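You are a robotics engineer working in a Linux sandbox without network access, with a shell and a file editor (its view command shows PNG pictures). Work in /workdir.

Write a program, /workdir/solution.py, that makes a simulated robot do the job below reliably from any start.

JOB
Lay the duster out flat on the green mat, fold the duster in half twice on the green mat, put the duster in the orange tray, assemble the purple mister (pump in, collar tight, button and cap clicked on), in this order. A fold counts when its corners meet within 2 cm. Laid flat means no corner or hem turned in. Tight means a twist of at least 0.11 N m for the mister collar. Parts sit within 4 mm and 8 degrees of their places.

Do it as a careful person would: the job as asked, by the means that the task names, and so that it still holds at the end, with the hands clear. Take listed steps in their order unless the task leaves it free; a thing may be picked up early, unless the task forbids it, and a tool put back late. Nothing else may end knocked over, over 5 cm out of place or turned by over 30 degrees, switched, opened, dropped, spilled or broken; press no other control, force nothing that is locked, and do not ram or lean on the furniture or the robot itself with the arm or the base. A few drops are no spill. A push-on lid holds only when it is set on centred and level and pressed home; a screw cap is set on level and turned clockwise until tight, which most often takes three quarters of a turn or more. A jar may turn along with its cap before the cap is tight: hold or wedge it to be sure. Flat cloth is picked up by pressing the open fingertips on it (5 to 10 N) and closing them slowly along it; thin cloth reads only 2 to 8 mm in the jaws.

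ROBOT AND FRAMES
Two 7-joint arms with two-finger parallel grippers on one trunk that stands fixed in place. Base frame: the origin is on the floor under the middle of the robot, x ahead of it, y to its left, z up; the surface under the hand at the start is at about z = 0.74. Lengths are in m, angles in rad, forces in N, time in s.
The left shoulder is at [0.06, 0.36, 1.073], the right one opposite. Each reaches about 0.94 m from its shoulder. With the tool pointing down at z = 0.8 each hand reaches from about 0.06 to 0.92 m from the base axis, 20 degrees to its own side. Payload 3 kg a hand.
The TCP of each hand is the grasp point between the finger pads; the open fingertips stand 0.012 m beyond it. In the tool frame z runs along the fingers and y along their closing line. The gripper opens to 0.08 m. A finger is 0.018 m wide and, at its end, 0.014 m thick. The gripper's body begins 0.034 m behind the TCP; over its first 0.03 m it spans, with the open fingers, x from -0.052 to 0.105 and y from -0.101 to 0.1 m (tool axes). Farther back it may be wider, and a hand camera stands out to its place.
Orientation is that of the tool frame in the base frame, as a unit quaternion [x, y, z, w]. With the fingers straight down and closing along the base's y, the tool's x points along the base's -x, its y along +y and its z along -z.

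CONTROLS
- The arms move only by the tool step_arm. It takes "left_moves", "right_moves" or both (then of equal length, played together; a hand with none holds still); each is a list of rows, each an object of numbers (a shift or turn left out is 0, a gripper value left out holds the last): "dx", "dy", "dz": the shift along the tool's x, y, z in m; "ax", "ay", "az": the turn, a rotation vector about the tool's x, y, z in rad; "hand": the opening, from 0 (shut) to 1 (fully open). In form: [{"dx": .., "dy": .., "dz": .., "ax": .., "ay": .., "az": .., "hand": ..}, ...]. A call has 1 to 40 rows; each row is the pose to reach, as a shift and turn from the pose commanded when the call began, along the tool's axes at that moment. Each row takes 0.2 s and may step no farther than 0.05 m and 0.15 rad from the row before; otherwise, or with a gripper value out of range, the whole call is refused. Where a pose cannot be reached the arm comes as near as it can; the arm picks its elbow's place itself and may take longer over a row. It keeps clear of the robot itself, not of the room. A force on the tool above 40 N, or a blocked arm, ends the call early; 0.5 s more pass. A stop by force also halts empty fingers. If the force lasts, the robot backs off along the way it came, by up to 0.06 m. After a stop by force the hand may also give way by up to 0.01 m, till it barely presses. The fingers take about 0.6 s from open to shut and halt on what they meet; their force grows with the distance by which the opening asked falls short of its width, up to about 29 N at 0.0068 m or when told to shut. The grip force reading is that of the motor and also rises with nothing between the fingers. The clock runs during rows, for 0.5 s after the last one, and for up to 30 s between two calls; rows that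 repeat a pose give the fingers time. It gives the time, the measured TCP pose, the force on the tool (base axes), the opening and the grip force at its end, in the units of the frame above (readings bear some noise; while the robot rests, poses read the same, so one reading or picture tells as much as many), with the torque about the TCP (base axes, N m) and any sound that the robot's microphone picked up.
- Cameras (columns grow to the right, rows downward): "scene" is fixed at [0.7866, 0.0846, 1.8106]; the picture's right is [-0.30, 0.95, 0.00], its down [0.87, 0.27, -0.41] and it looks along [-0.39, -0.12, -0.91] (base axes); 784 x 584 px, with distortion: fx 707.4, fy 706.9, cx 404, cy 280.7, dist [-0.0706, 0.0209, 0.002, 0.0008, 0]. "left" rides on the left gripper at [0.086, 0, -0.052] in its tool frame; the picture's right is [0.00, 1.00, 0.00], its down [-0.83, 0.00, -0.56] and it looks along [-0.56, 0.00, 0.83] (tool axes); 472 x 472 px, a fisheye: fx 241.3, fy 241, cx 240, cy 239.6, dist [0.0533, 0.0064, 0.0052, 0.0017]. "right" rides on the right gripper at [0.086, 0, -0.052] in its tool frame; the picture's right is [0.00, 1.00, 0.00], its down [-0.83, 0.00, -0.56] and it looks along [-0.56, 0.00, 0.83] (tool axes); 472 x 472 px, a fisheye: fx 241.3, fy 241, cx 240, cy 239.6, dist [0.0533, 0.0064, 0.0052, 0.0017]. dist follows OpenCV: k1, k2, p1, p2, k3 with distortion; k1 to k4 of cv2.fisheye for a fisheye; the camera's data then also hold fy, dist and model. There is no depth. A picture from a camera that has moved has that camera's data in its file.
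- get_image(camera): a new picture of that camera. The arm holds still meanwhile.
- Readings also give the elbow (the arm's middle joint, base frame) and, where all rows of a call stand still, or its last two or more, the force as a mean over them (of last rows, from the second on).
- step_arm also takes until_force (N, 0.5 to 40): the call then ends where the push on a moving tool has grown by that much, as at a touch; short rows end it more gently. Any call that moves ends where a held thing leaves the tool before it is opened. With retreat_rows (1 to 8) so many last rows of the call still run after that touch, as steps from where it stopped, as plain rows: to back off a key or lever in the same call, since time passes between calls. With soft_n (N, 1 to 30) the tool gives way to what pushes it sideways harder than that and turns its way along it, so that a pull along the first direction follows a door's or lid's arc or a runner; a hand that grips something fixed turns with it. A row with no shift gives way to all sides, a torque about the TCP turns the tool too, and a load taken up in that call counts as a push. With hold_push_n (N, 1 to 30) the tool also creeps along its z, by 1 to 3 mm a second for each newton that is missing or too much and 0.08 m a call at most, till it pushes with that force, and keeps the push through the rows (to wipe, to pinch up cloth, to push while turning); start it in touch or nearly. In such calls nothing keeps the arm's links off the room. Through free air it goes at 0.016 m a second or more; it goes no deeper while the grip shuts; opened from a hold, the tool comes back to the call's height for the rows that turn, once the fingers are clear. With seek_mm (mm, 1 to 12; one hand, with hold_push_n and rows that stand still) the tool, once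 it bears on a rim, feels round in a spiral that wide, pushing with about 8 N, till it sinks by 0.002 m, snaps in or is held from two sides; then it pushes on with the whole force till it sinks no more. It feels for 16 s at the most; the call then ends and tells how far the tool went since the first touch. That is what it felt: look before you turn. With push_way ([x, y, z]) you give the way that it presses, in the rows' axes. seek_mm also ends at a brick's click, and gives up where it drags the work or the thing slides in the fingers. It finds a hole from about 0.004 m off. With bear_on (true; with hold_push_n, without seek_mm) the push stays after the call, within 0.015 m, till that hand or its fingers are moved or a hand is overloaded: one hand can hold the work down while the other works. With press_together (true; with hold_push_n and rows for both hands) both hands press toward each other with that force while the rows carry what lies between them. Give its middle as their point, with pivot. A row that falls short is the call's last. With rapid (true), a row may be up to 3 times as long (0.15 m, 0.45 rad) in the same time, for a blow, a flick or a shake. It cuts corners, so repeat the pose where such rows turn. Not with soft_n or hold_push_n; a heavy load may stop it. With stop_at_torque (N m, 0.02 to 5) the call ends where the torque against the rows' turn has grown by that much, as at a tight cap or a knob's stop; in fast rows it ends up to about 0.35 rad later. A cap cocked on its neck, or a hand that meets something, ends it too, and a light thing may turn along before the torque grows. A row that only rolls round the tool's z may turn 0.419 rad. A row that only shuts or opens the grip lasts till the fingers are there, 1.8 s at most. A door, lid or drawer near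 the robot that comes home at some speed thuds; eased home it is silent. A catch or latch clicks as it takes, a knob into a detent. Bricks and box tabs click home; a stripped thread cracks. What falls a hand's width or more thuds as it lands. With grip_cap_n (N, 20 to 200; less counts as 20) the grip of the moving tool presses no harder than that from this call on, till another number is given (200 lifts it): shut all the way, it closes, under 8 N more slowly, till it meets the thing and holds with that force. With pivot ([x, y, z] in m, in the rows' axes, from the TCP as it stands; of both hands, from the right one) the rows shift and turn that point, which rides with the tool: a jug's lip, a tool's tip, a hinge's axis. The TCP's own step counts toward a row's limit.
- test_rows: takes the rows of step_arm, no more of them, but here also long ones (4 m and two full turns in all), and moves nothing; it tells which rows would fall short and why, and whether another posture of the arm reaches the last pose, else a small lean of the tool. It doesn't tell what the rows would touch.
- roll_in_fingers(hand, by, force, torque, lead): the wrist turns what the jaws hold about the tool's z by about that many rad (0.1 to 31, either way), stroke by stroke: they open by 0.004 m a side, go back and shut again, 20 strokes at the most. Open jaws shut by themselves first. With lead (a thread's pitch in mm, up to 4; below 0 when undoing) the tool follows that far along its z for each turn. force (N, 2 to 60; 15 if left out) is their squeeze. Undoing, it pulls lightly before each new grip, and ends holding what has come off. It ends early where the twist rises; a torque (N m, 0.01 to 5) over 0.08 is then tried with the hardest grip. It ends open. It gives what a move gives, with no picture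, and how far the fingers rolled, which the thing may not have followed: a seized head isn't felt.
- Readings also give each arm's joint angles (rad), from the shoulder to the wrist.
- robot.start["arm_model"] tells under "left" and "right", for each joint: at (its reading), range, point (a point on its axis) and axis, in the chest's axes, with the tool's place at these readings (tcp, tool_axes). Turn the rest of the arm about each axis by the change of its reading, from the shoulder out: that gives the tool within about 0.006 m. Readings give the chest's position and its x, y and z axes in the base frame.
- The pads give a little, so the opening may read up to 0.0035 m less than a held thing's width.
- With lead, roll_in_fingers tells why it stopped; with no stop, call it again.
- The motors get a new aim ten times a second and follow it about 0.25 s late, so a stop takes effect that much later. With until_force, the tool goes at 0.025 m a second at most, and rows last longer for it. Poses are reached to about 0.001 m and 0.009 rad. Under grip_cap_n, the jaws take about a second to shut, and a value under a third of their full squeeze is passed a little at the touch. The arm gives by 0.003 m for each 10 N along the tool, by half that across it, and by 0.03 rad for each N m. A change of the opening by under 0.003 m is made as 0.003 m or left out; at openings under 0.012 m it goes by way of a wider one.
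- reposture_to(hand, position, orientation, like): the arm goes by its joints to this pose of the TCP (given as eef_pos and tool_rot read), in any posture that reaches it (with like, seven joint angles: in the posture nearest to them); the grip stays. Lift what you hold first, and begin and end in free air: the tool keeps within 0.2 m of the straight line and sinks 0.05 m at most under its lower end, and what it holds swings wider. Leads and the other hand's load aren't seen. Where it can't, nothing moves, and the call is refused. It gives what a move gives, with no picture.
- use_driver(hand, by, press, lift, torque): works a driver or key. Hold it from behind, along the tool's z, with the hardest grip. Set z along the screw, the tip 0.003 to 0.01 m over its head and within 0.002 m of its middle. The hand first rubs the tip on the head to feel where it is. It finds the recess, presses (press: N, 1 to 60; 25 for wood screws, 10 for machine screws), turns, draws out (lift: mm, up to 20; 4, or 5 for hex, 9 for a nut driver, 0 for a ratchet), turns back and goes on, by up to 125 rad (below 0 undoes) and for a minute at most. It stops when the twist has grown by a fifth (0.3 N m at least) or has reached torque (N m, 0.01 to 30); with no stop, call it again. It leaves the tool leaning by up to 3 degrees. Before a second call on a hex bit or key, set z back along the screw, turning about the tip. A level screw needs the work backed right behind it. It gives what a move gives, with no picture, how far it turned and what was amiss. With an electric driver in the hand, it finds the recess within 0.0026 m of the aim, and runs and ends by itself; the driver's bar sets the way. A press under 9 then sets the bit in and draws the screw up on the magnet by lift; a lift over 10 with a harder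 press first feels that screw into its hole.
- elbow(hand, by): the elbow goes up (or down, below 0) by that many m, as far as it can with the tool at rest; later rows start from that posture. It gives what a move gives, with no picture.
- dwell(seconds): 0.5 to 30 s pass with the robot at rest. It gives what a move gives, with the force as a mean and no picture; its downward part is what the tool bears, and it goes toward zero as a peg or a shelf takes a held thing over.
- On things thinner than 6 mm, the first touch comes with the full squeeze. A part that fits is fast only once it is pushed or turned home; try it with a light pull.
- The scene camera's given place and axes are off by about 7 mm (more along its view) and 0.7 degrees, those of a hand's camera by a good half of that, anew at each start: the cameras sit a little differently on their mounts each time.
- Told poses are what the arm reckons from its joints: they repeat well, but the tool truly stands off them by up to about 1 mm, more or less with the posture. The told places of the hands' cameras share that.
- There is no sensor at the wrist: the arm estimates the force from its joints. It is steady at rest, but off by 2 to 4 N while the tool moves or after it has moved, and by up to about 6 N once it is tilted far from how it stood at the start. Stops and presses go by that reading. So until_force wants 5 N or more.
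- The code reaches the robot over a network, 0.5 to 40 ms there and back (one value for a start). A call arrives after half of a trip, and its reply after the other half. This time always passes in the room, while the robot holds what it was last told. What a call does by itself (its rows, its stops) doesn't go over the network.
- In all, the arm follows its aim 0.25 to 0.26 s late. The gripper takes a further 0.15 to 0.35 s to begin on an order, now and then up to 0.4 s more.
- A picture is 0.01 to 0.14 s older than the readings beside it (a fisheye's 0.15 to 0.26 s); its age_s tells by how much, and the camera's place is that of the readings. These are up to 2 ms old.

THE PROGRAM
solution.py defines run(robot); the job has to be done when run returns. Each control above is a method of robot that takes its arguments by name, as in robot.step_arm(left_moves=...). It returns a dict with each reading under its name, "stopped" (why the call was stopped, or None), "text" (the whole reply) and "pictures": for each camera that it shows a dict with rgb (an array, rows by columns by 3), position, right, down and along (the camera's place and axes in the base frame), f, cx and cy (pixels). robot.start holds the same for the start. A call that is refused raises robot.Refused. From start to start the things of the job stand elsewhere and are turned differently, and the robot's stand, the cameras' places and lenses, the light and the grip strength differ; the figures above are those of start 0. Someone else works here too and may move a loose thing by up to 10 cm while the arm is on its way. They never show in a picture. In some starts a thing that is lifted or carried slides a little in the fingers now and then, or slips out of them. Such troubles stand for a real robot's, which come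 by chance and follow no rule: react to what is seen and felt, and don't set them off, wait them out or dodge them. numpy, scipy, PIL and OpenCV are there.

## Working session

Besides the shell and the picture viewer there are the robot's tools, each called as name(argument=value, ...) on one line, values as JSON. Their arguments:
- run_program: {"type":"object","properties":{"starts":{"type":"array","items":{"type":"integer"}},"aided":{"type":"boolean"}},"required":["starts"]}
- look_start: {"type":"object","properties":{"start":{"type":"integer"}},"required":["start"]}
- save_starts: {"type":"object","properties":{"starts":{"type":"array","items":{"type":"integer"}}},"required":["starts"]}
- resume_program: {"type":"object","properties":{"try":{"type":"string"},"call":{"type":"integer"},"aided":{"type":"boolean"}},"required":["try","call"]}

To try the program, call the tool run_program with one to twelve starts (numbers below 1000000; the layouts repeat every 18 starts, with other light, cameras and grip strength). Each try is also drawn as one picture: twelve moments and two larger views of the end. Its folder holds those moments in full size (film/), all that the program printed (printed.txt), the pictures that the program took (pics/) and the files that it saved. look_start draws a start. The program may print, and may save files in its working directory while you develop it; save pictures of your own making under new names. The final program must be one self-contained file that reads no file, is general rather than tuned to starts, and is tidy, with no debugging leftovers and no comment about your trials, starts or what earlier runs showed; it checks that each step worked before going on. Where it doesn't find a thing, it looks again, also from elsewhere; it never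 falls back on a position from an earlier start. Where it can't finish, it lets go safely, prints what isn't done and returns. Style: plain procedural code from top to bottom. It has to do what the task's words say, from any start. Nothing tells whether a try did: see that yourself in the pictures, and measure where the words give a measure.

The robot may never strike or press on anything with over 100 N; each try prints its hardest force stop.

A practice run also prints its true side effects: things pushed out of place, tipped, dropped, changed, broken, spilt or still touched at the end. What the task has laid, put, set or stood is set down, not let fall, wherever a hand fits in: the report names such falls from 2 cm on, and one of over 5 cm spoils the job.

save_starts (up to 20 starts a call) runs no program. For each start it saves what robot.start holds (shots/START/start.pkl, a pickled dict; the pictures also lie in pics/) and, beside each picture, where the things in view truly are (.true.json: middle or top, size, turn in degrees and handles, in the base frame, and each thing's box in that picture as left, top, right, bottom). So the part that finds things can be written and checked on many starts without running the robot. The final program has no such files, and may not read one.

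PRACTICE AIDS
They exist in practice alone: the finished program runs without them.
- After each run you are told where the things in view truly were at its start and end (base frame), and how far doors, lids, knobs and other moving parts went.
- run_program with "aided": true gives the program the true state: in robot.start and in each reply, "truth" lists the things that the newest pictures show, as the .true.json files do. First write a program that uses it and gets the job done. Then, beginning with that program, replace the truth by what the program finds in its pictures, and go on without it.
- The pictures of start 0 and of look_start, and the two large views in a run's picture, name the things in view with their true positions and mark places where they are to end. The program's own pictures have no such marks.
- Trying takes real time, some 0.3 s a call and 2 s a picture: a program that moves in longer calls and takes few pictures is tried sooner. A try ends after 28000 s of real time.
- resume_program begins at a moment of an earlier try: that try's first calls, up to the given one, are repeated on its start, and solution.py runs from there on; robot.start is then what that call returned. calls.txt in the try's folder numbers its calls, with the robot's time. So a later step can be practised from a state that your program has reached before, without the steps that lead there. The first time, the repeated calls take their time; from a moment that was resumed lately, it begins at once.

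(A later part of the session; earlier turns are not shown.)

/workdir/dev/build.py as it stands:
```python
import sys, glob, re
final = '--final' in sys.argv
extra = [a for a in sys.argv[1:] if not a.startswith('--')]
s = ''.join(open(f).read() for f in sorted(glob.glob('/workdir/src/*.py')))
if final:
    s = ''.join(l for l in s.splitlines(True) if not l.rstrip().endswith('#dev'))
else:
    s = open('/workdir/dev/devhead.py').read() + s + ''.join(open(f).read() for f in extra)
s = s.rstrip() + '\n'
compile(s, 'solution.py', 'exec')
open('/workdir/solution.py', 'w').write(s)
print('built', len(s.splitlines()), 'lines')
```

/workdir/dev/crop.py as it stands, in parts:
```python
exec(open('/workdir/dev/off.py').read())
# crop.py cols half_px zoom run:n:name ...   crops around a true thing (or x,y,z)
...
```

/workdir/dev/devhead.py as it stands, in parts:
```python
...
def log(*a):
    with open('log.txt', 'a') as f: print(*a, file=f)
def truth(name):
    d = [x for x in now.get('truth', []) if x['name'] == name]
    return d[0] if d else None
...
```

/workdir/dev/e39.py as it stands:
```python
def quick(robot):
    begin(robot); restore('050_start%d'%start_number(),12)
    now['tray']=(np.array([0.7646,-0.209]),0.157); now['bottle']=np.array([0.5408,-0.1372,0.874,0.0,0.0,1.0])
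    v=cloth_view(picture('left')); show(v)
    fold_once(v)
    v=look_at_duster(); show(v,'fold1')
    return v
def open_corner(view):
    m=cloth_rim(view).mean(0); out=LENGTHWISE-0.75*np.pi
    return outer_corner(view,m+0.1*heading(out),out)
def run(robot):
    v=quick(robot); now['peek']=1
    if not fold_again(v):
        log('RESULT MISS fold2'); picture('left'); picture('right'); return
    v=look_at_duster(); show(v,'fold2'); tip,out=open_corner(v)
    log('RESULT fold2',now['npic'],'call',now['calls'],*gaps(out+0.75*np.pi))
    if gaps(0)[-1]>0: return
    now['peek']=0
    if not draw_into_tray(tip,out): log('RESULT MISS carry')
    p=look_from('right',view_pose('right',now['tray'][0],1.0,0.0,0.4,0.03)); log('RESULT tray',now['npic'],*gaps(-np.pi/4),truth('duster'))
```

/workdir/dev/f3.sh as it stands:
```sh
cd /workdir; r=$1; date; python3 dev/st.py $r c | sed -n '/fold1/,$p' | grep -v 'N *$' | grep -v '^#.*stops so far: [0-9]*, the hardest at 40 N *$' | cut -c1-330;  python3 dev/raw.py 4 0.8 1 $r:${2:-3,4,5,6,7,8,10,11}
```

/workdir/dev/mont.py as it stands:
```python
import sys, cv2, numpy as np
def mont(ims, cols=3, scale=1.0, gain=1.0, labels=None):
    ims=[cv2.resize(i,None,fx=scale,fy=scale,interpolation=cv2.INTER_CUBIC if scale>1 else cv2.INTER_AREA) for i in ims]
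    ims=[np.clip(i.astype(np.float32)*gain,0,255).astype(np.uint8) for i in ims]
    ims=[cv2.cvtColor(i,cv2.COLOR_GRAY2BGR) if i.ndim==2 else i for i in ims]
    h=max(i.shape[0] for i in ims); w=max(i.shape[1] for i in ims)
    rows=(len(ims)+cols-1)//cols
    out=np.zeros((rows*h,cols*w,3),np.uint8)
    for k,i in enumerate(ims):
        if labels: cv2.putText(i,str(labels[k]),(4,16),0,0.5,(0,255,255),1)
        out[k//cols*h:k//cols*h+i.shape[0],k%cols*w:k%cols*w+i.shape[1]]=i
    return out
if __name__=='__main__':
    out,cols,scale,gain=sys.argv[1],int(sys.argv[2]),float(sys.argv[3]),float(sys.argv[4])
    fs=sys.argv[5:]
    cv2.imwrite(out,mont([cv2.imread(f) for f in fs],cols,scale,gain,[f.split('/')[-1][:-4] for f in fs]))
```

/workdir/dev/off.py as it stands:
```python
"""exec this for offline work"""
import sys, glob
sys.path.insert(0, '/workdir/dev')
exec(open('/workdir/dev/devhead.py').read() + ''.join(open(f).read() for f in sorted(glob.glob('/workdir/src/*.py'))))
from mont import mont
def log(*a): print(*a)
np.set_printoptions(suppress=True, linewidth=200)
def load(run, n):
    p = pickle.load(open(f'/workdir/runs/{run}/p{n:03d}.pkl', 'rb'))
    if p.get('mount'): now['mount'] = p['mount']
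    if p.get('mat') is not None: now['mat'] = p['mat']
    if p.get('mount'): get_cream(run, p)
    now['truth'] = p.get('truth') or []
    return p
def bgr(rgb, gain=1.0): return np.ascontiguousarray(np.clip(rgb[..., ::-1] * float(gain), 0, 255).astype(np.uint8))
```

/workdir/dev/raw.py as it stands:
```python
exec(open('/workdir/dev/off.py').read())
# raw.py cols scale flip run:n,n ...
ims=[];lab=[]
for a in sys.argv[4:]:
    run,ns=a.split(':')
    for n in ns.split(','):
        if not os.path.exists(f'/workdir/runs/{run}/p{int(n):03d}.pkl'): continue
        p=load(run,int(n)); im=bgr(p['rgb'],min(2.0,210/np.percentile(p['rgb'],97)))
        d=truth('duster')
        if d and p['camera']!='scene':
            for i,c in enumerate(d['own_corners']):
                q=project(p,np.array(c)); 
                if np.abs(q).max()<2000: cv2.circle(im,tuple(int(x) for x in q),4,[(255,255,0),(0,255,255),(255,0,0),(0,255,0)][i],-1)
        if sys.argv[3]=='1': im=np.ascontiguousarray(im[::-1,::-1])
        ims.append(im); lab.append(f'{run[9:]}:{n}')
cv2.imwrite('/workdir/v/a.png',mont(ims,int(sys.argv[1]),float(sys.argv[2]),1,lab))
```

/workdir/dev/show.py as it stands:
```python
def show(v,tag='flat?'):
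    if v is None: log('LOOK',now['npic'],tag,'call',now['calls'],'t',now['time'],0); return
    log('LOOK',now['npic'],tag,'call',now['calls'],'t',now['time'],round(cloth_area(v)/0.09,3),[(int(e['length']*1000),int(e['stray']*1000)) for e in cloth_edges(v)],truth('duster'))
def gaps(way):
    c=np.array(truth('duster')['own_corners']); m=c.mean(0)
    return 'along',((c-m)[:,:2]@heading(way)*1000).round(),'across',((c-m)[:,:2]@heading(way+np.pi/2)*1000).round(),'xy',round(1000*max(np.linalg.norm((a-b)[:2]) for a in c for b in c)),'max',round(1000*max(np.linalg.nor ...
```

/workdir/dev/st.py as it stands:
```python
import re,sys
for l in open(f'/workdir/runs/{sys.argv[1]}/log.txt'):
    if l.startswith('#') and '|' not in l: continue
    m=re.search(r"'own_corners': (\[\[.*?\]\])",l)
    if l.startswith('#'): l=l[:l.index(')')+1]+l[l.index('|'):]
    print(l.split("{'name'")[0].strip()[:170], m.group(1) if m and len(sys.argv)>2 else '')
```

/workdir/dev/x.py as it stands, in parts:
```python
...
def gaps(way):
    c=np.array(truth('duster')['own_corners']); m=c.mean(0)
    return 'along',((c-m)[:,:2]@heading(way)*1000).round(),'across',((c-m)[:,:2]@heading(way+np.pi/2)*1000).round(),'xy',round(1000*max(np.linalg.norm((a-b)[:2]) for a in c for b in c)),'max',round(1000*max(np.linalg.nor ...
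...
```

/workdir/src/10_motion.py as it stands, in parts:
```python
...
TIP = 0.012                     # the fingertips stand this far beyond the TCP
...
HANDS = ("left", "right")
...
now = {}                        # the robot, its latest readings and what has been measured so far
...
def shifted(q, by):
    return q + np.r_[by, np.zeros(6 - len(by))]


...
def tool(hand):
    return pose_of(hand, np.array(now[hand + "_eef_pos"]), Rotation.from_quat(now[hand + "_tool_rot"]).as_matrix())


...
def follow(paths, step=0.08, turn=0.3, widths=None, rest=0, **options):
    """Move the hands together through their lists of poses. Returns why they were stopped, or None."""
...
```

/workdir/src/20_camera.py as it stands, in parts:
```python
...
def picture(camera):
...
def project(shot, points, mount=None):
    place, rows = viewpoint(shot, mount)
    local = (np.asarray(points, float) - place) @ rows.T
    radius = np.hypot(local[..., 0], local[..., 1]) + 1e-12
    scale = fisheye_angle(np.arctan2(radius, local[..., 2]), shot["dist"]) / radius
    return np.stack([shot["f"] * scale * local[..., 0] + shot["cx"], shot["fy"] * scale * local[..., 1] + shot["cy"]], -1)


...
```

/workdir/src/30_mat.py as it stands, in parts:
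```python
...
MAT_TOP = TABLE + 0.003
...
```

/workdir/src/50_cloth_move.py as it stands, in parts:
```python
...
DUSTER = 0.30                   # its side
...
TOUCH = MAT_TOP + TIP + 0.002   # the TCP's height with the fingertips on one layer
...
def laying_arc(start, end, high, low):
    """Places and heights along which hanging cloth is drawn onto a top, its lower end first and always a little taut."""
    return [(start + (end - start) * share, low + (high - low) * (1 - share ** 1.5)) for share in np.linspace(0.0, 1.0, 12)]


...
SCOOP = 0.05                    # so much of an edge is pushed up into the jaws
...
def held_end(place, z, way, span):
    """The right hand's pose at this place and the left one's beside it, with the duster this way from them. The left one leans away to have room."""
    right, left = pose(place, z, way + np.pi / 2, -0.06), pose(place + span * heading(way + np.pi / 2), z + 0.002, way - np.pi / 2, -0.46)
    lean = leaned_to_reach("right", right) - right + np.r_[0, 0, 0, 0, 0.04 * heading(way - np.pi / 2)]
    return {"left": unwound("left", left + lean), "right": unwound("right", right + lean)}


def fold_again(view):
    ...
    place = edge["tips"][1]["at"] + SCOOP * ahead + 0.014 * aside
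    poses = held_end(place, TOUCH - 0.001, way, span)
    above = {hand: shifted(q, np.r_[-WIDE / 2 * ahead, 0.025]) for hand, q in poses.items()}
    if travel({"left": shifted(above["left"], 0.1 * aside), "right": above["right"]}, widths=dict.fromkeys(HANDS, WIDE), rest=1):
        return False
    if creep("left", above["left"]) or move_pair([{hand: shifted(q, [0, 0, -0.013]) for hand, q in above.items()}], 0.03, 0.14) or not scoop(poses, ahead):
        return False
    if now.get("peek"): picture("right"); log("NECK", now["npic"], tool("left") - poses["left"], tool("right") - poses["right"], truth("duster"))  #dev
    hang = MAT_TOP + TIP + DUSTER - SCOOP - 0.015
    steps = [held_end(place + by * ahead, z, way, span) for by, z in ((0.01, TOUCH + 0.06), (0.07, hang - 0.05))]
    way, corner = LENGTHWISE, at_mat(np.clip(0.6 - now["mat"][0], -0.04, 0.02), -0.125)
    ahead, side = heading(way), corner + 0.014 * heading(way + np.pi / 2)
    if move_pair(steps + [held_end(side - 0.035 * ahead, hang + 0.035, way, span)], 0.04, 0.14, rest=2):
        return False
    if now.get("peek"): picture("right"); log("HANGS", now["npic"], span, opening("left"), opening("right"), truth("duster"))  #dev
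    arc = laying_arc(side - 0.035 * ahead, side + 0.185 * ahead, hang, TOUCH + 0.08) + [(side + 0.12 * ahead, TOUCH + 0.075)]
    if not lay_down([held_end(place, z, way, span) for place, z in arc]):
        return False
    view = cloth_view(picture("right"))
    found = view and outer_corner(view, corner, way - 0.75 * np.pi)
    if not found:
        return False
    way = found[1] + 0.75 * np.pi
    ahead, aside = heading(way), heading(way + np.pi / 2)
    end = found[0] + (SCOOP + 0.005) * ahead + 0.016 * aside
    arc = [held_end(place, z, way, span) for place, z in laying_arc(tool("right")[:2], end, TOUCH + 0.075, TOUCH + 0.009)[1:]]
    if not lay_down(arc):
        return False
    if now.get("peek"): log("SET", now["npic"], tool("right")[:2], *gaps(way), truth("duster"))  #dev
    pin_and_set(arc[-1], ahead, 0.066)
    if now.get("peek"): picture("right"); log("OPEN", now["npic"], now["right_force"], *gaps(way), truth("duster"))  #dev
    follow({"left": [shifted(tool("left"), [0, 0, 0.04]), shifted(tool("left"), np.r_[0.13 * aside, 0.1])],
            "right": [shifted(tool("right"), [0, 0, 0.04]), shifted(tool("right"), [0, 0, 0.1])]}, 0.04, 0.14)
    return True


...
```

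```bash
cd /workdir; cat src/20_camera.py src/40_cloth_see.py; bash dev/f3.sh 080_start9 3,4,5,6,9,11,12,13 | cut -c1-420
```

```text
# ---------------------------------------------------------------- cameras

def picture(camera):
    shot = dict(order("get_image", camera=camera)["pictures"][camera], camera=camera)
    if camera in HANDS:
        shot["opening"] = opening(camera)
        shot["holding"] = now[camera + "_finger_force"] > 8
        shot["tool"] = tool(camera)
    keep_picture(shot)  #dev
    return shot


def viewpoint(shot, mount=None):
    """The camera's place and its axes (as rows), with the measured error of its mount taken out."""
    if mount is None:
        mount = now.get("mount", {}).get(shot["camera"], np.zeros(6))
    u, _, v = np.linalg.svd(np.array([shot["right"], shot["down"], shot["along"]], float))
    return shot["position"] + mount[:3] @ u @ v, turned(mount[3:]) @ u @ v


def fisheye_angle(angle, k):
    square = angle * angle
    return angle * (1 + square * (k[0] + square * (k[1] + square * (k[2] + square * k[3]))))


def project(shot, points, mount=None):
    place, rows = viewpoint(shot, mount)
    local = (np.asarray(points, float) - place) @ rows.T
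    radius = np.hypot(local[..., 0], local[..., 1]) + 1e-12
    scale = fisheye_angle(np.arctan2(radius, local[..., 2]), shot["dist"]) / radius
    return np.stack([shot["f"] * scale * local[..., 0] + shot["cx"], shot["fy"] * scale * local[..., 1] + shot["cy"]], -1)


def rays(shot, pixels, mount=None):
    flat = (np.asarray(pixels, float) - [shot["cx"], shot["cy"]]) / [shot["f"], shot["fy"]]
    radius = np.linalg.norm(flat, axis=-1) + 1e-12
    table = np.linspace(0.0, 1.6, 400)
    angle = np.interp(radius, fisheye_angle(table, shot["dist"]), table)
    local = np.concatenate([flat * (np.sin(angle) / radius)[..., None], np.cos(angle)[..., None]], -1)
    return local @ viewpoint(shot, mount)[1]


def on_level(shot, pixels, z, mount=None):
    place, way = viewpoint(shot, mount)[0], rays(shot, pixels, mount)
    return place + way * ((z - place[2]) / np.minimum(way[..., 2], -1e-3))[..., None]


def in_sight(shot, pixels):
    """Which pixels lie inside the lens's circle and are not covered by the hand's own body or fingers."""
    x, y = (pixels[..., 0] - shot["cx"]), (pixels[..., 1] - shot["cy"])
    size = shot["rgb"].shape
    inside = (np.abs(pixels - [size[1] / 2, size[0] / 2]) < np.array([size[1], size[0]]) / 2 - 3).all(-1)
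    x, y = x / shot["f"], y / shot["fy"]
    gap = 8.6 * shot["opening"] / 2
    finger = (y > 0.21) & (np.abs(x) > gap + (0.1 if shot.get("holding") else -0.06)) & (np.abs(x) < gap + 0.22 + 0.85 * (y - 0.21))
    return inside & (np.hypot(x, y) < 1.12) & (y < 0.62 - 0.16 * x * x) & ~finger


def sample(image, pixels):
    flat = np.asarray(pixels, np.float32).reshape(-1, pixels.shape[-2], 2)
    values = cv2.remap(image, flat[..., 0], flat[..., 1], cv2.INTER_LINEAR, borderMode=cv2.BORDER_REPLICATE)
    return values.reshape(pixels.shape[:-1] + image.shape[2:])


def top_view(shot, centre, half, z, cell=0.001):
    """The picture laid out on a level: rows run along x and columns along y."""
    line = np.arange(-half + cell / 2, half, cell)
    x, y = np.meshgrid(centre[0] + line, centre[1] + line, indexing="ij")
    pixels = project(shot, np.stack([x, y, np.full_like(x, z)], -1))
    return {"rgb": sample(shot["rgb"].astype(np.float32), pixels), "seen": in_sight(shot, pixels),
            "origin": np.array([x[0, 0], y[0, 0]]), "cell": cell}


def to_world(view, cells):
    """From (column, row) of a top view to (x, y)."""
    return view["origin"] + np.asarray(cells, float)[..., ::-1] * view["cell"]


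def to_cells(view, points):
    return ((np.asarray(points, float)[..., :2] - view["origin"]) / view["cell"])[..., ::-1]


def tints(rgb, blur=1.0):
    """Redness and blueness against green, and brightness, all as logarithms."""
    logs = np.log(cv2.GaussianBlur(rgb.astype(np.float32), (0, 0), blur) + 4.0)
    return logs[..., 0] - logs[..., 1], logs[..., 2] - logs[..., 1], logs.mean(-1)


def disc(radius):
    return cv2.getStructuringElement(cv2.MORPH_ELLIPSE, (2 * radius + 1, 2 * radius + 1))


def opened(mask, radius):
    return cv2.morphologyEx(mask.astype(np.uint8), cv2.MORPH_OPEN, disc(radius)) > 0


def closed(mask, radius):
    return cv2.morphologyEx(mask.astype(np.uint8), cv2.MORPH_CLOSE, disc(radius)) > 0


def grown(mask, radius):
    return cv2.dilate(mask.astype(np.uint8), disc(radius)) > 0


def patches(mask, least=1):
    """The connected parts of a mask, the largest first."""
    count, labels, stats, _ = cv2.connectedComponentsWithStats(mask.astype(np.uint8))
    ranked = sorted(range(1, count), key=lambda i: -stats[i, cv2.CC_STAT_AREA])
    return [labels == i for i in ranked[:12] if stats[i, cv2.CC_STAT_AREA] >= least]


def outline(mask):
    found = cv2.findContours(mask.astype(np.uint8), cv2.RETR_EXTERNAL, cv2.CHAIN_APPROX_NONE)[0]
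    return max(found, key=len)[:, 0].astype(np.float32)


def view_pose(hand, xy, height, yaw=0.0, pitch=0.35, ahead=0.0):
    """The pose that puts the hand's camera at this height, over xy or so far short of it."""
    q = pose(np.asarray(xy)[:2] - ahead * heading(yaw), height, yaw, pitch)
    return leaned_to_reach(hand, shifted(q, -axes(q) @ [0.086, 0.0, -0.052]))


def look_from(hand, q):
    travel({hand: q}, widths={hand: FULL_OPEN}, rest=1)
    return picture(hand)


# ---------------------------------------------------------------- seeing the duster

def on_mat(points, margin=0.0):
    mat = now["mat"]
    offset = np.asarray(points)[..., :2] - mat[:2]
    return np.maximum(np.abs(offset @ heading(mat[2])), np.abs(offset @ heading(mat[2] + np.pi / 2))) < mat[3] - margin


def cell_places(view):
    return to_world(view, np.stack(np.meshgrid(*map(np.arange, view["seen"].shape[::-1])), -1))


def cloth_view(shot, centre=None, z=MAT_TOP + 0.002):
    """A top view with the duster's mask, or None where it isn't to be seen."""
    view = top_view(shot, now["mat"][:2] if centre is None else centre, 0.29, z)
    red, blue, light = tints(view["rgb"])
    mat = on_mat(cell_places(view), 0.004) & view["seen"]
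    green = mat & (red < -0.35)
    bare = np.median(red[green]) if green.sum() > 500 else -0.65
    dyed = opened((red > 0.3) & (blue > -0.2) & (blue < 0.25) & view["seen"], 1)
    woven = closed(dyed, 14)
    mask = opened(np.where(mat, (red > 0.55 * bare) & (blue < 0.3) & grown(dyed, 24), woven), 2)
    found = [p for p in patches(mask, 3000) if (p & dyed).sum() > 0.35 * p.sum()]
    if not found:
        return None
    view.update(mask=ndimage.binary_fill_holes(found[0]), red=red, light=light)
    return view


def cloth_rim(view):
    """The outline, counter-clockwise, with a point every millimetre."""
    rim = to_world(view, ndimage.gaussian_filter1d(outline(view["mask"]), 2.0, axis=0, mode="wrap"))
    rim = rim if cv2.contourArea(rim.astype(np.float32), True) > 0 else rim[::-1]
    run = np.r_[0.0, np.cumsum(np.linalg.norm(np.diff(rim, axis=0), axis=1))]
    return np.stack([np.interp(np.arange(0.0, run[-1], 0.001), run, rim[:, k]) for k in (0, 1)], 1)


def cloth_tips(view, most=99):
    """The outline's tips, counter-clockwise: where their two edges would meet, the ways along these, and the outline to the next tip.
    Where there are too many, those are left out that add the least to the area between them."""
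    rim = cloth_rim(view)
    ahead, behind = np.roll(rim, -35, 0) - rim, np.roll(rim, 35, 0) - rim
    angles = (np.arctan2(behind[:, 1], behind[:, 0]) - np.arctan2(ahead[:, 1], ahead[:, 0])) % (2 * np.pi)
    found = np.flatnonzero((angles == ndimage.minimum_filter1d(angles, 70, mode="wrap")) & (angles < 2.25))
    while len(found) > most:
        found = np.delete(found, np.argmax([cv2.contourArea(np.delete(rim[found], i, 0).astype(np.float32)) for i in range(len(found))]))
    tips = []
    for index, following in zip(found, np.r_[found[1:], found[:1] + len(rim)]):
        runs = [rim[(index + way * np.arange(14, 72)) % len(rim)] for way in (1, -1)]
        ways = [np.linalg.svd(run - run.mean(0), full_matrices=False)[2][0] for run in runs]
        ways = [way * np.sign(way @ (run[-1] - run[0])) for way, run in zip(ways, runs)]
        steps = np.linalg.lstsq(np.c_[ways[0], -ways[1]], runs[1].mean(0) - runs[0].mean(0), rcond=None)[0]
        meeting = runs[0].mean(0) + steps[0] * ways[0]
        blunt = np.linalg.norm(meeting - rim[index])
        tips.append({"at": meeting if blunt < 0.02 else rim[index], "end": rim[index], "ahead": ways[0], "behind": ways[1],
                     "blunt": blunt, "angle": (bearing(ways[1]) - bearing(ways[0])) % (2 * np.pi), "edge": rim[np.arange(index, following) % len(rim)]})
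    return tips


def is_corner(tip, leeway=1.0):
    return abs(tip["angle"] - np.pi / 2) < 0.3 * leeway and tip["blunt"] < 0.012 * leeway


def cloth_edges(view, most=99):
    """The edges from tip to tip: both tips, the length, how far the outline strays from it, and the way into the cloth."""
    tips = cloth_tips(view, most)
    edges = []
    for first, second in zip(tips, tips[1:] + tips[:1]):
        inward = bearing(second["at"] - first["at"]) + np.pi / 2
        edges.append({"tips": (first, second), "length": np.linalg.norm(second["at"] - first["at"]), "inward": wrap(inward),
                      "stray": np.abs((first["edge"] - first["at"]) @ heading(inward)).max()})
    return edges


def edge_middle(edge):
    """The point of the outline halfway between the edge's tips."""
    first, second = (tip["at"] for tip in edge["tips"])
    line = edge["tips"][0]["edge"]
    return line[np.argmin(np.abs((line - (first + second) / 2) @ (second - first)))]


def cloth_area(view):
    return view["mask"].sum() * view["cell"] ** 2


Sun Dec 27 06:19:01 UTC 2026
LOOK 2 fold1 call 22 t 263.7 0.521 [(153, 3), (306, 2), (152, 2), (306, 3)] [[0.618, -0.035, 0.748], [0.611, -0.034, 0.749], [0.763, 0.222, 0.744], [0.763, 0.221, 0.749]]
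DOWN 3 [([1.1, 1.5, 4.2], [-0.31, 0.3, 0.26]), ([-1.0, -1.1, 4.5], [-0.31, 0.12, -0.09])] [[0.618, -0.035, 0.749], [0.611, -0.034, 0.749], [0.763, 0.222, 0.744], [0.763, 0.221, 0.749]]
TENT 4 [([-1.4, -3.4, 6.6], 0.0128), ([-1.9, -2.3, 4.4], 0.0128)] [[0.627, -0.007, 0.76], [0.622, -0.004, 0.755], [0.763, 0.222, 0.744], [0.762, 0.218, 0.748]]
PINCH 0.0 [('left', 0.7593, 0.0056, 6.6), ('right', 0.7573, 0.0058, 3.0)] 
NECK 5 [-0.00338618 -0.00622579  0.0013     -0.00277825  0.00276091 -0.00886538] [-0.00291769 -0.00515005  0.0013     -0.00253958  0.00405724 -0.00675092] [[0.63, -0.003, 0.761], [0.625, 0.001, 0.755], [0.763, 0.222, 0.744], [0.762, 0.218, 0.748]]
HANGS 6 0.12768254376984373 0.0054 0.005 [[0.575, -0.036, 1.025], [0.57, -0.033, 1.019], [0.592, -0.005, 0.749], [0.597, -0.001, 0.751]]
LAID None 0.0054 0.0046 [1.1, 0.9, 0.8] [0.1, -0.1, -3.3] [[0.655, 0.099, 0.836], [0.648, 0.103, 0.83], [0.582, -0.029, 0.744], [0.588, -0.024, 0.744]]
CORNER 9 [ 0.59941759 -0.00671301] -1.31 (np.float64(0.0026316449093548642), array([ 0.57384053, -0.04535491]), np.float64(-1.348996938995747)) [[0.655, 0.099, 0.836], [0.648, 0.103, 0.83], [0.582, -0.029, 0.744], [0.588, -0.024, 0.744]]
LAID None 0.0054 0.0046 [0.0, 0.0, 1.0] [1.0, 1.0, -1.0] [[0.596, 0.004, 0.77], [0.59, 0.008, 0.764], [0.578, -0.037, 0.749], [0.587, -0.025, 0.744]]
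SET 11 [0.5901 0.0096] along [ 18.  19. -26. -11.] across [ 1.  9. -5. -6.] xy 47 max 49 [[0.596, 0.003, 0.77], [0.59, 0.008, 0.764], [0.578, -0.037, 0.749], [0.587, -0.025, 0.744]]
OPEN 12 [-0.3, 0.4, -1.3] along [  6.   7. -19.   6.] across [ 1. 10. -4. -6.] xy 30 max 34 [[0.583, -0.017, 0.767], [0.576, -0.011, 0.759], [0.574, -0.041, 0.744], [0.589, -0.021, 0.744]]
LOOK 13 fold2 call 52 t 314.1 0.274 [(156, 3), (159, 3), (143, 8), (162, 8)] [[0.583, -0.017, 0.767], [0.576, -0.011, 0.759], [0.574, -0.041, 0.744], [0.589, -0.021, 0.744]]
CORNER 13 [ 0.57826819 -0.03417848] -1.31 (np.float64(0.0011888208286352329), array([ 0.57452961, -0.04952334]), np.float64(-1.3389969389957468)) [[0.583, -0.017, 0.767], [0.576, -0.011, 0.759], [0.574, -0.041, 0.744], [0.589, -0.021, 0.744]]
RESULT fold2 13 call 52 along [  6.   7. -19.   6.] across [ 1. 10. -4. -6.] xy 30 max 34 
```

View /workdir/v/a.png

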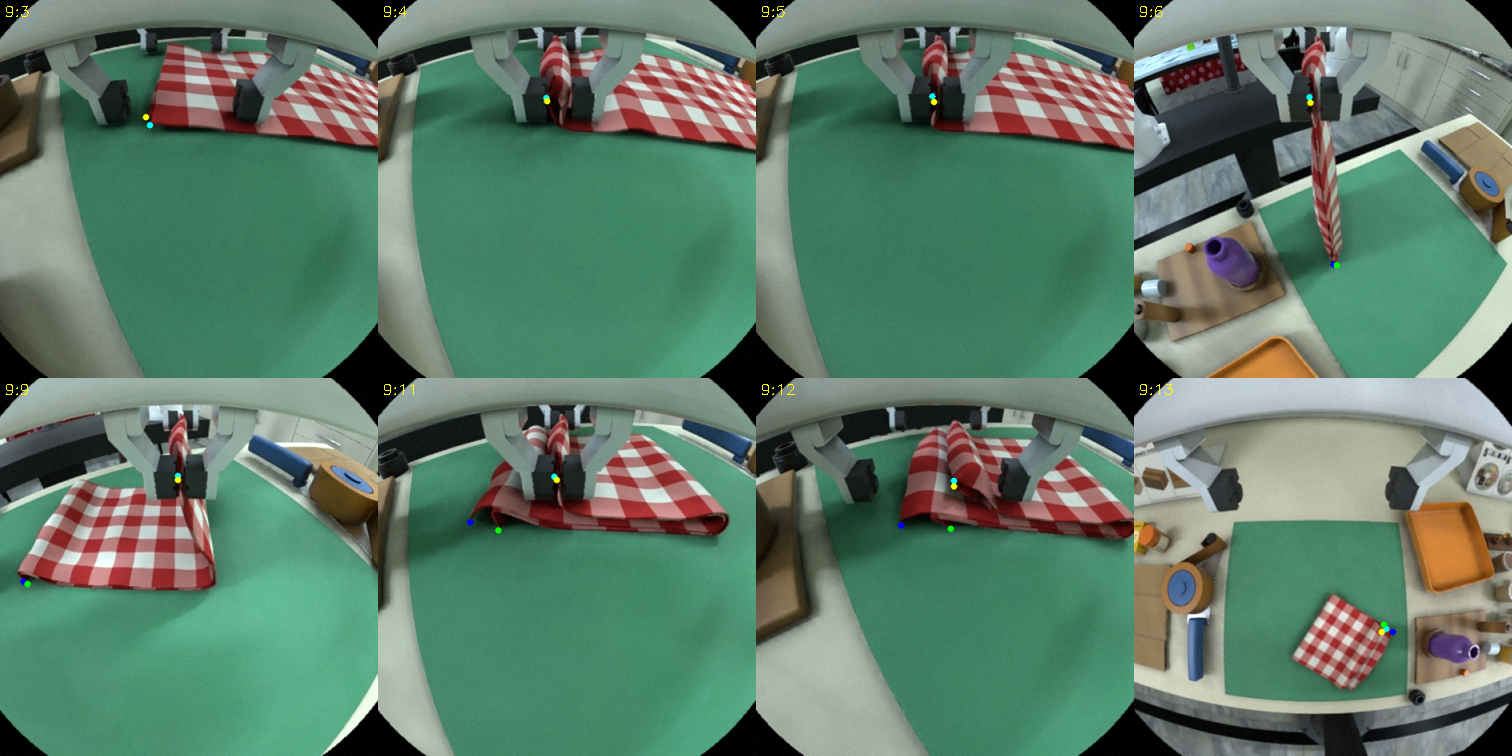

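```bash
cd /workdir; cat dev/crop.py | head -30; cat dev/raw.py; cat > dev/zm.py <<'E'
# zm.py run n,n x0,y0,x1,y1 zoom cols
import sys,pickle,numpy as np,cv2
exec(open('/workdir/dev/off.py').read())
run=sys.argv[1]; ns=[int(x) for x in sys.argv[2].split(',')]; x0,y0,x1,y1=[int(x) for x in sys.argv[3].split(',')]; z=float(sys.argv[4]); cols=int(sys.argv[5])
ims=[]
for n in ns:
    p=pickle.load(open(f'/workdir/runs/{run}/p{n:03d}.pkl','rb')); now['mount']=p['mount']
    im=cv2.resize(np.ascontiguousarray(p['rgb'][y0:y1,x0:x1,::-1]),None,fx=z,fy=z,interpolation=cv2.INTER_CUBIC)
    t=[d for d in (p.get('truth') or []) if d['name']=='duster']
    if t:
        for c,col in zip(project(p,np.array(t[0]['own_corners'])),[(0,255,255),(255,255,0),(255,0,0),(0,255,0)]):
            cv2.circle(im,(int((c[0]-x0+.5)*z),int((c[1]-y0+.5)*z)),3,col,-1)
    cv2.putText(im,str(n),(4,16),0,0.6,(0,255,255),1); ims.append(im)
while len(ims)%cols: ims.append(ims[0]*0)
cv2.imwrite('/workdir/v/a.png',np.vstack([np.hstack(ims[i:i+cols]) for i in range(0,len(ims),cols)]))
E
python3 dev/zm.py 080_start9 4,5,6,9,11,12 130,20,300,200 3 3
```

```text
exec(open('/workdir/dev/off.py').read())
# crop.py cols half_px zoom run:n:name ...   crops around a true thing (or x,y,z)
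ims=[];lab=[]
cols,half,zoom=int(sys.argv[1]),int(sys.argv[2]),float(sys.argv[3])
for a in sys.argv[4:]:
    run,n,name=a.split(':'); p=load(run,int(n))
    if name[0] in '0123456789': c=np.array([float(x) for x in name.split(',')])
    elif name=='tcp': c=p['tool'][:3]
    else:
        t=[t for t in p['truth'] if name in t['name']][0]; c=np.array(t['centre'])
        if name in('bottle','pump'): c[2]=t['foot_top_z'][1]-0.02
    u=project(p,c); im=bgr(p['rgb'],min(2.0,210/np.percentile(p['rgb'],97)))
    M=np.array([[zoom,0,zoom*(half-u[0])],[0,zoom,zoom*(half-u[1])]])
    ims.append(cv2.warpAffine(im,M,(int(2*half*zoom),)*2,flags=cv2.INTER_CUBIC)); lab.append(f'{run[9:]}:{n}')
cv2.imwrite('/workdir/v/a.png',mont(ims,cols,1.0,1,lab))
exec(open('/workdir/dev/off.py').read())
# raw.py cols scale flip run:n,n ...
ims=[];lab=[]
for a in sys.argv[4:]:
    run,ns=a.split(':')
    for n in ns.split(','):
        if not os.path.exists(f'/workdir/runs/{run}/p{int(n):03d}.pkl'): continue
        p=load(run,int(n)); im=bgr(p['rgb'],min(2.0,210/np.percentile(p['rgb'],97)))
        d=truth('duster')
        if d and p['camera']!='scene':
            for i,c in enumerate(d['own_corners']):
                q=project(p,np.array(c)); 
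                if np.abs(q).max()<2000: cv2.circle(im,tuple(int(x) for x in q),4,[(255,255,0),(0,255,255),(255,0,0),(0,255,0)][i],-1)
        if sys.argv[3]=='1': im=np.ascontiguousarray(im[::-1,::-1])
        ims.append(im); lab.append(f'{run[9:]}:{n}')
cv2.imwrite('/workdir/v/a.png',mont(ims,int(sys.argv[1]),float(sys.argv[2]),1,lab))
```

View /workdir/v/a.png

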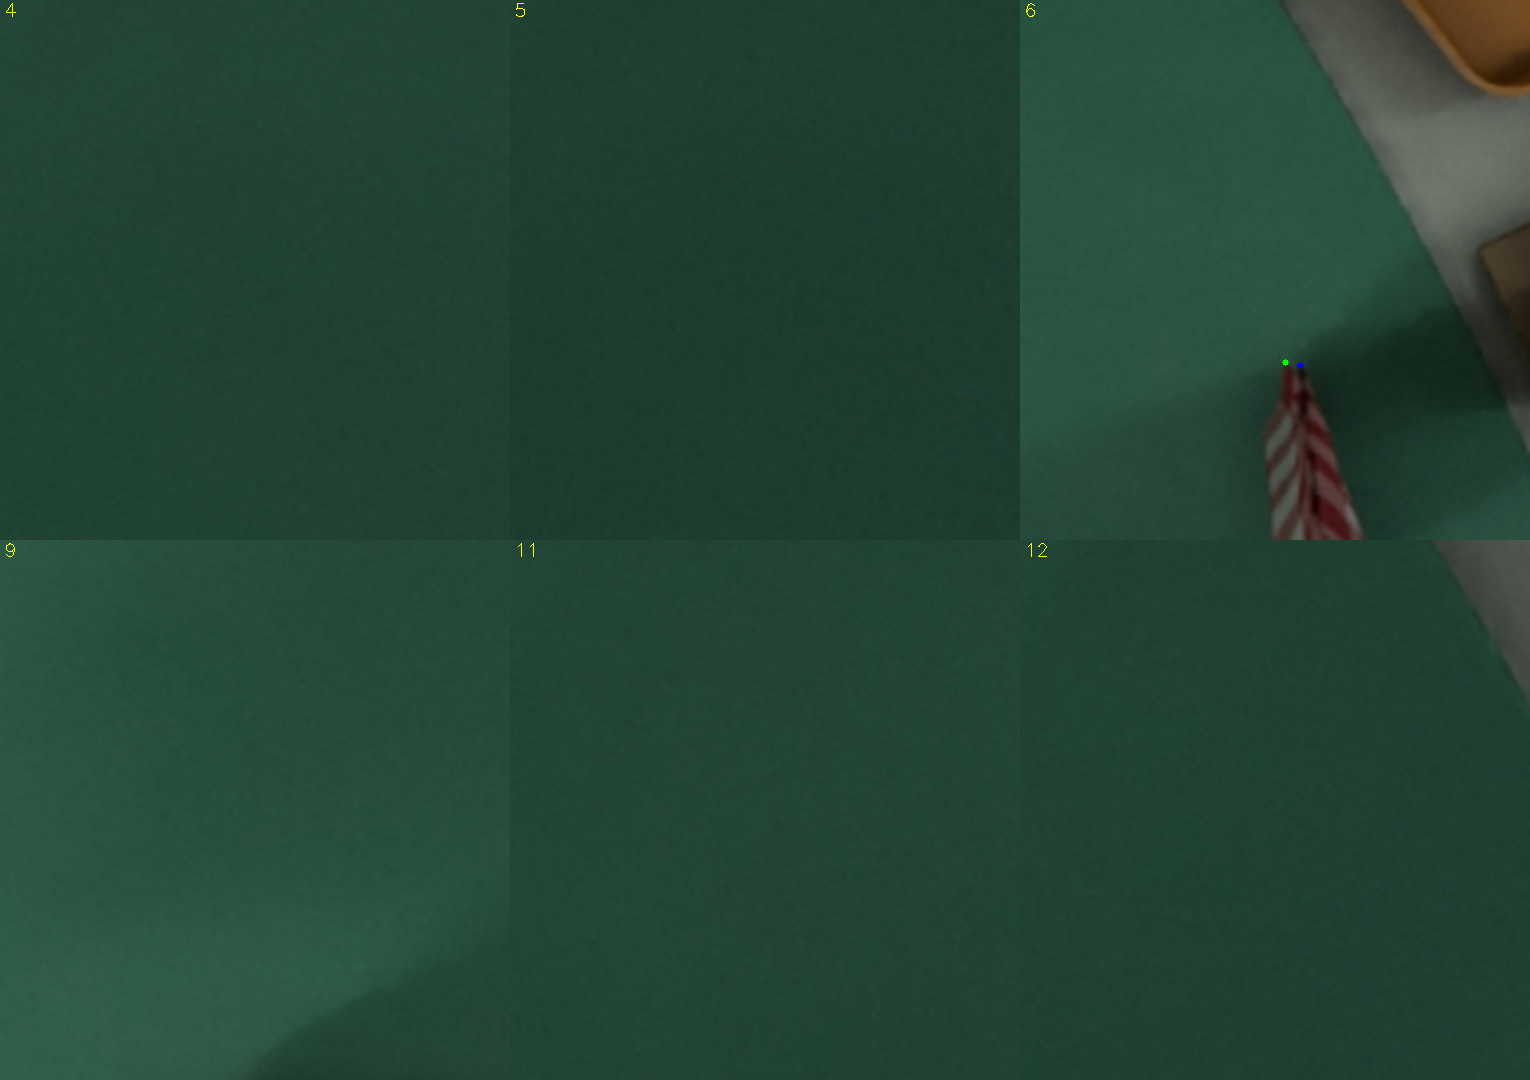

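```bash
cd /workdir; sed -i "s/im=cv2.resize(np.ascontiguousarray(p\['rgb'\]\[y0:y1,x0:x1,::-1\])/im=cv2.resize(np.ascontiguousarray(bgr(p['rgb'],min(2.0,210\/np.percentile(p['rgb'],97)))[::-1,::-1][y0:y1,x0:x1])/; s/cv2.circle(im,(int((c\[0\]-x0+.5)\*z),int((c\[1\]-y0+.5)\*z))/cv2.circle(im,(int((471-c[0]-x0+.5)*z),int((471-c[1]-y0+.5)*z))/" dev/zm.py; python3 dev/zm.py 080_start9 4,5,6,9,11,12 130,30,300,200 3 3
```

```text
(no output)
```

View /workdir/v/a.png

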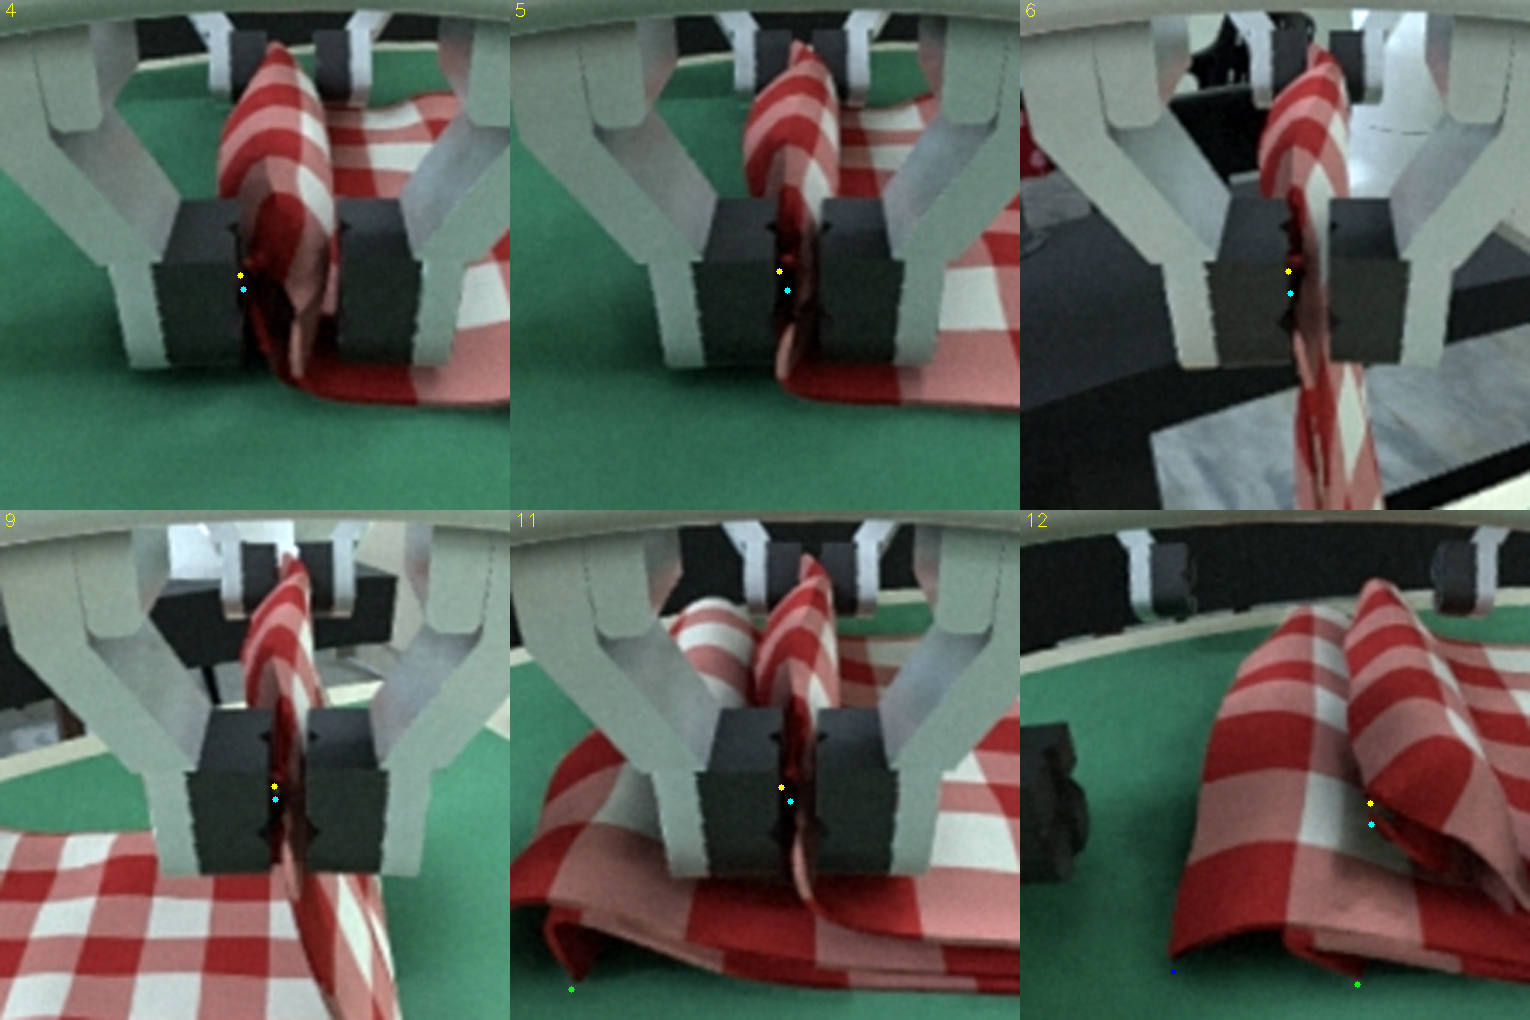

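```bash
cd /workdir; python3 - <<'E'
s=open('src/50_cloth_move.py').read()
s=s.replace("""    hang = MAT_TOP + TIP + DUSTER - SCOOP - 0.015
    steps = [held_end(place + by * ahead, z, way, span) for by, z in ((0.01, TOUCH + 0.06), (0.07, hang - 0.05))]""","""    hang = MAT_TOP + DUSTER - 0.012
    steps = [held_end(place + by * ahead, z, way, span) for by, z in ((0.01, TOUCH + 0.06), (0.07, hang - 0.05), (0.09, hang + 0.04))]""")
s=s.replace("""held_end(side - 0.035 * ahead, hang + 0.035, way, span)], 0.04, 0.14, rest=2)""","""held_end(side - 0.055 * ahead, hang + 0.04, way, span)], 0.04, 0.14, rest=2)""")
s=s.replace("""laying_arc(side - 0.035 * ahead, side + 0.185 * ahead, hang, TOUCH + 0.08) + [(side + 0.12 * ahead, TOUCH + 0.075)]""","""laying_arc(side - 0.055 * ahead, side + 0.205 * ahead, hang, TOUCH + 0.08) + [(side + 0.13 * ahead, TOUCH + 0.075)]""")
s=s.replace("""found[0] + (SCOOP + 0.005) * ahead + 0.016 * aside""","""found[0] + 0.04 * ahead + 0.011 * aside""")
s=s.replace("""    follow({"left": [shifted(tool("left"), [0, 0, 0.04]), shifted""","""    follow({hand: [shifted(tool(hand), np.r_[-by * ahead, up]) for by, up in ((0.002, 0.004), (0.02, 0.005))] for hand in HANDS}, 0.01, 0.14)
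    if now.get("peek"): picture("right"); log("SWEPT", now["npic"], now["right_force"], *gaps(way), truth("duster"))  #dev
    follow({"left": [shifted(tool("left"), [0, 0, 0.04]), shifted""")
open('src/50_cloth_move.py','w').write(s)
E
cat dev/show.py dev/mh.py dev/e39.py > dev/x.py; python3 dev/build.py dev/x.py
```

```text
built 1939 lines
```

resume_program(try="050_start9", call=153, aided=true)

```text
start 9: the program ran to its end; ended at 319 s after 54 calls; force stops 0; side effects: none; picture: runs/081_start9/film.png
truly, at the start (base frame, m): duster middle [0.632, 0.084, 0.76], its own corners [[0.596, 0.028, 0.744], [0.551, 0.072, 0.774], [0.686, 0.109, 0.744], [0.741, 0.04, 0.744]], 24% lying open; green mat top [0.625, 0.118, 0.743], turned 90.0 degrees; duster tray top [0.766, -0.209, 0.744], turned -81.0 degrees; mister pump middle [0.559, -0.285, 0.817], turned -90.0 degrees; mister collar middle [0.422, -0.099, 0.752], turned 136.0 degrees; spray button middle [0.459, -0.221, 0.756], turned 178.0 degrees; mister cap middle [0.508, -0.305, 0.762], turned -110.0 degrees; salt pot middle [0.555, -0.375, 0.767], turned 90.0 degrees; turmeric pot middle [0.475, -0.375, 0.767], turned 90.0 degrees; coriander pot middle [0.635, -0.375, 0.767], turned 90.0 degrees; pepper pot middle [0.555, -0.457, 0.767], turned 90.0 degrees; cardamom pot middle [0.475, -0.457, 0.767], turned 90.0 degrees; mister bottle middle [0.54, -0.138, 0.81], turned -90.0 degrees; chilli pot middle [0.635, -0.457, 0.767], turned 90.0 degrees; mister board middle [0.525, -0.2, 0.786], turned -90.0 degrees; cumin pot middle [0.715, -0.375, 0.767], turned 90.0 degrees
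truly, at the end (base frame, m): duster middle [0.556, 0.074, 0.749], its own corners [[0.581, -0.02, 0.75], [0.578, -0.018, 0.749], [0.559, -0.022, 0.744], [0.594, -0.008, 0.744]], 26% lying open; green mat top [0.625, 0.118, 0.743], turned 90.0 degrees; duster tray top [0.766, -0.209, 0.744], turned -81.0 degrees; mister pump middle [0.559, -0.289, 0.817], turned -90.0 degrees; mister collar middle [0.422, -0.099, 0.752], turned 136.0 degrees; spray button middle [0.459, -0.226, 0.756], turned 178.0 degrees; mister cap middle [0.505, -0.31, 0.762], turned 175.0 degrees; turmeric pot middle [0.475, -0.375, 0.767], turned 90.0 degrees; mister bottle middle [0.54, -0.154, 0.814], turned -90.0 degrees; salt pot middle [0.555, -0.375, 0.767], turned 90.0 degrees; cardamom pot middle [0.475, -0.457, 0.767], turned 90.0 degrees; mister board middle [0.525, -0.205, 0.786], turned -90.0 degrees; pepper pot middle [0.555, -0.457, 0.767], turned 90.0 degrees; blue tape gun middle [0.618, 0.384, 0.769], turned 0.0 degrees; coriander pot middle [0.635, -0.375, 0.767], turned 90.0 degrees; chilli pot middle [0.635, -0.457, 0.767], turned 90.0 degrees
truly, parts that move: brown carton right wall turns from 90 (shut) to 0 (open) degrees: 2 at the start, 2 to 2 on the way, 2 at the end; brown carton right top flap turns from 90 (shut) to 0 (open) degrees: -0 at the start, -0 to -0 on the way, -0 at the end; brown carton right bottom flap turns from 90 (shut) to 0 (open) degrees: -0 at the start, -0 to -0 on the way, -0 at the end; brown carton back wall turns from 90 (shut) to 0 (open) degrees: 178 at the start, 178 to 178 on the way, 178 at the end; brown carton back top flap turns from 90 (shut) to 0 (open) degrees: 0 at the start, 0 to 0 on the way, 0 at the end; brown carton back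 bottom flap turns from 90 (shut) to 0 (open) degrees: 0 at the start, 0 to 0 on the way, 0 at the end
```

```bash
cd /workdir; bash dev/f3.sh 081_start9 4,5,6,9,11,12,13,14
```

```text
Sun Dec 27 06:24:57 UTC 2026
LOOK 2 fold1 call 22 t 267.0 0.521 [(154, 2), (305, 2), (152, 2), (306, 3)] [[0.618, -0.036, 0.75], [0.614, -0.033, 0.748], [0.764, 0.224, 0.744], [0.763, 0.221, 0.749]]
DOWN 3 [([0.2, -0.3, 6.5], [-0.52, 0.15, 0.36]), ([0.2, -0.3, 2.4], [-0.22, 0.06, 0.08])] [[0.618, -0.036, 0.75], [0.614, -0.033, 0.748], [0.764, 0.224, 0.744], [0.763, 0.221, 0.749]]
TENT 4 [([-2.2, -2.4, 4.4], 0.0122), ([-4.5, -4.7, 7.6], 0.0123)] [[0.626, -0.005, 0.76], [0.624, -0.002, 0.756], [0.763, 0.224, 0.744], [0.764, 0.215, 0.749]]
PINCH 0.0 [('left', 0.7591, 0.005, 3.0), ('right', 0.7574, 0.0062, 6.2)] 
NECK 5 [-3.26658199e-03 -4.74334491e-03  1.10000000e-03 -1.28572076e-03 
2.21190067e-03  9.32374774e-05] [-0.0035746  -0.00701757  0.0014      0.00404002 -0.0030901  -0.00267453] [[0.629, -0.004, 0.757], [0.622, 0.001, 0.756], [0.763, 0.224, 0.744], [0.764, 0.215, 0.749]]
HANGS 6 0.12839920236188462 0.0048 0.0038 [[0.565, -0.051, 1.067], [0.557, -0.047, 1.065], [0.553, -0.022, 0.781], [0.571, -0.031, 0.794]]
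LAID None 0.0046 0.0038 [0.3, 0.5, 0.2] [0.1, -0.2, -2.2] [[0.659, 0.107, 0.833], [0.652, 0.111, 0.831], [0.559, -0.021, 0.745], [0.593, -0.008, 0.744]]
CORNER 9 [ 0.59941759 -0.00671301] -1.31 (np.float64(0.005074191737346775), array([ 0.57278063, -0.03886455]), np.float64(-1.3389969389957468)) [[0.659, 0.107, 0.833], [0.652, 0.111, 0.831], [0.559, -0.021, 0.745], [0.593, -0.008, 0.744]]
LAID None 0.0046 0.0038 [0.4, 0.8, 1.2] [0.1, 0.4, -1.0] [[0.589, -0.004, 0.767], [0.582, 0.0, 0.765], [0.558, -0.022, 0.745], [0.594, -0.008, 0.744]]
SET 11 [0.5845 0.0006] along [  8.   8. -23.   7.] across [ -5.   3.  12. -11.] xy 39 max 42 [[0.589, -0.004, 0.766], [0.582, 0.0, 0.765], [0.558, -0.022, 0.745], [0.594, -0.008, 0.744]]
OPEN 12 [0.0, 1.9, -0.9] along [ -0.  -1. -15.  16.] across [-5. -0. 13. -9.] xy 38 max 38 [[0.582, -0.019, 0.753], [0.578, -0.017, 0.751], [0.559, -0.022, 0.744], [0.594, -0.008, 0.744]]
SWEPT 13 [-0.7, 1.7, -1.6] along [ -1.  -0. -14.  16.] across [-4. -0. 13. -9.] xy 38 max 38 [[0.581, -0.02, 0.747], [0.578, -0.017, 0.746], [0.559, -0.022, 0.744], [0.594, -0.008, 0.744]]
LOOK 14 fold2 call 54 t 318.5 0.273 [(160, 3), (156, 2), (150, 7), (162, 5)] [[0.581, -0.02, 0.75], [0.578, -0.018, 0.749], [0.559, -0.022, 0.744], [0.594, -0.008, 0.744]]
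CORNER 14 [ 0.58043731 -0.02301231] -1.31 (np.float64(0.0020624754777665583), array([ 0.57823724, -0.03671314]), np.float64(-1.3389969389957468)) [[0.581, -0.02, 0.75], [0.578, -0.018, 0.749], [0.559, -0.022, 0.744], [0.594, -0.008, 0.744]]
RESULT fold2 14 call 54 along [ -1.  -1. -14.  16.] across [-4. -1. 14. -9.] xy 38 max 38 
```

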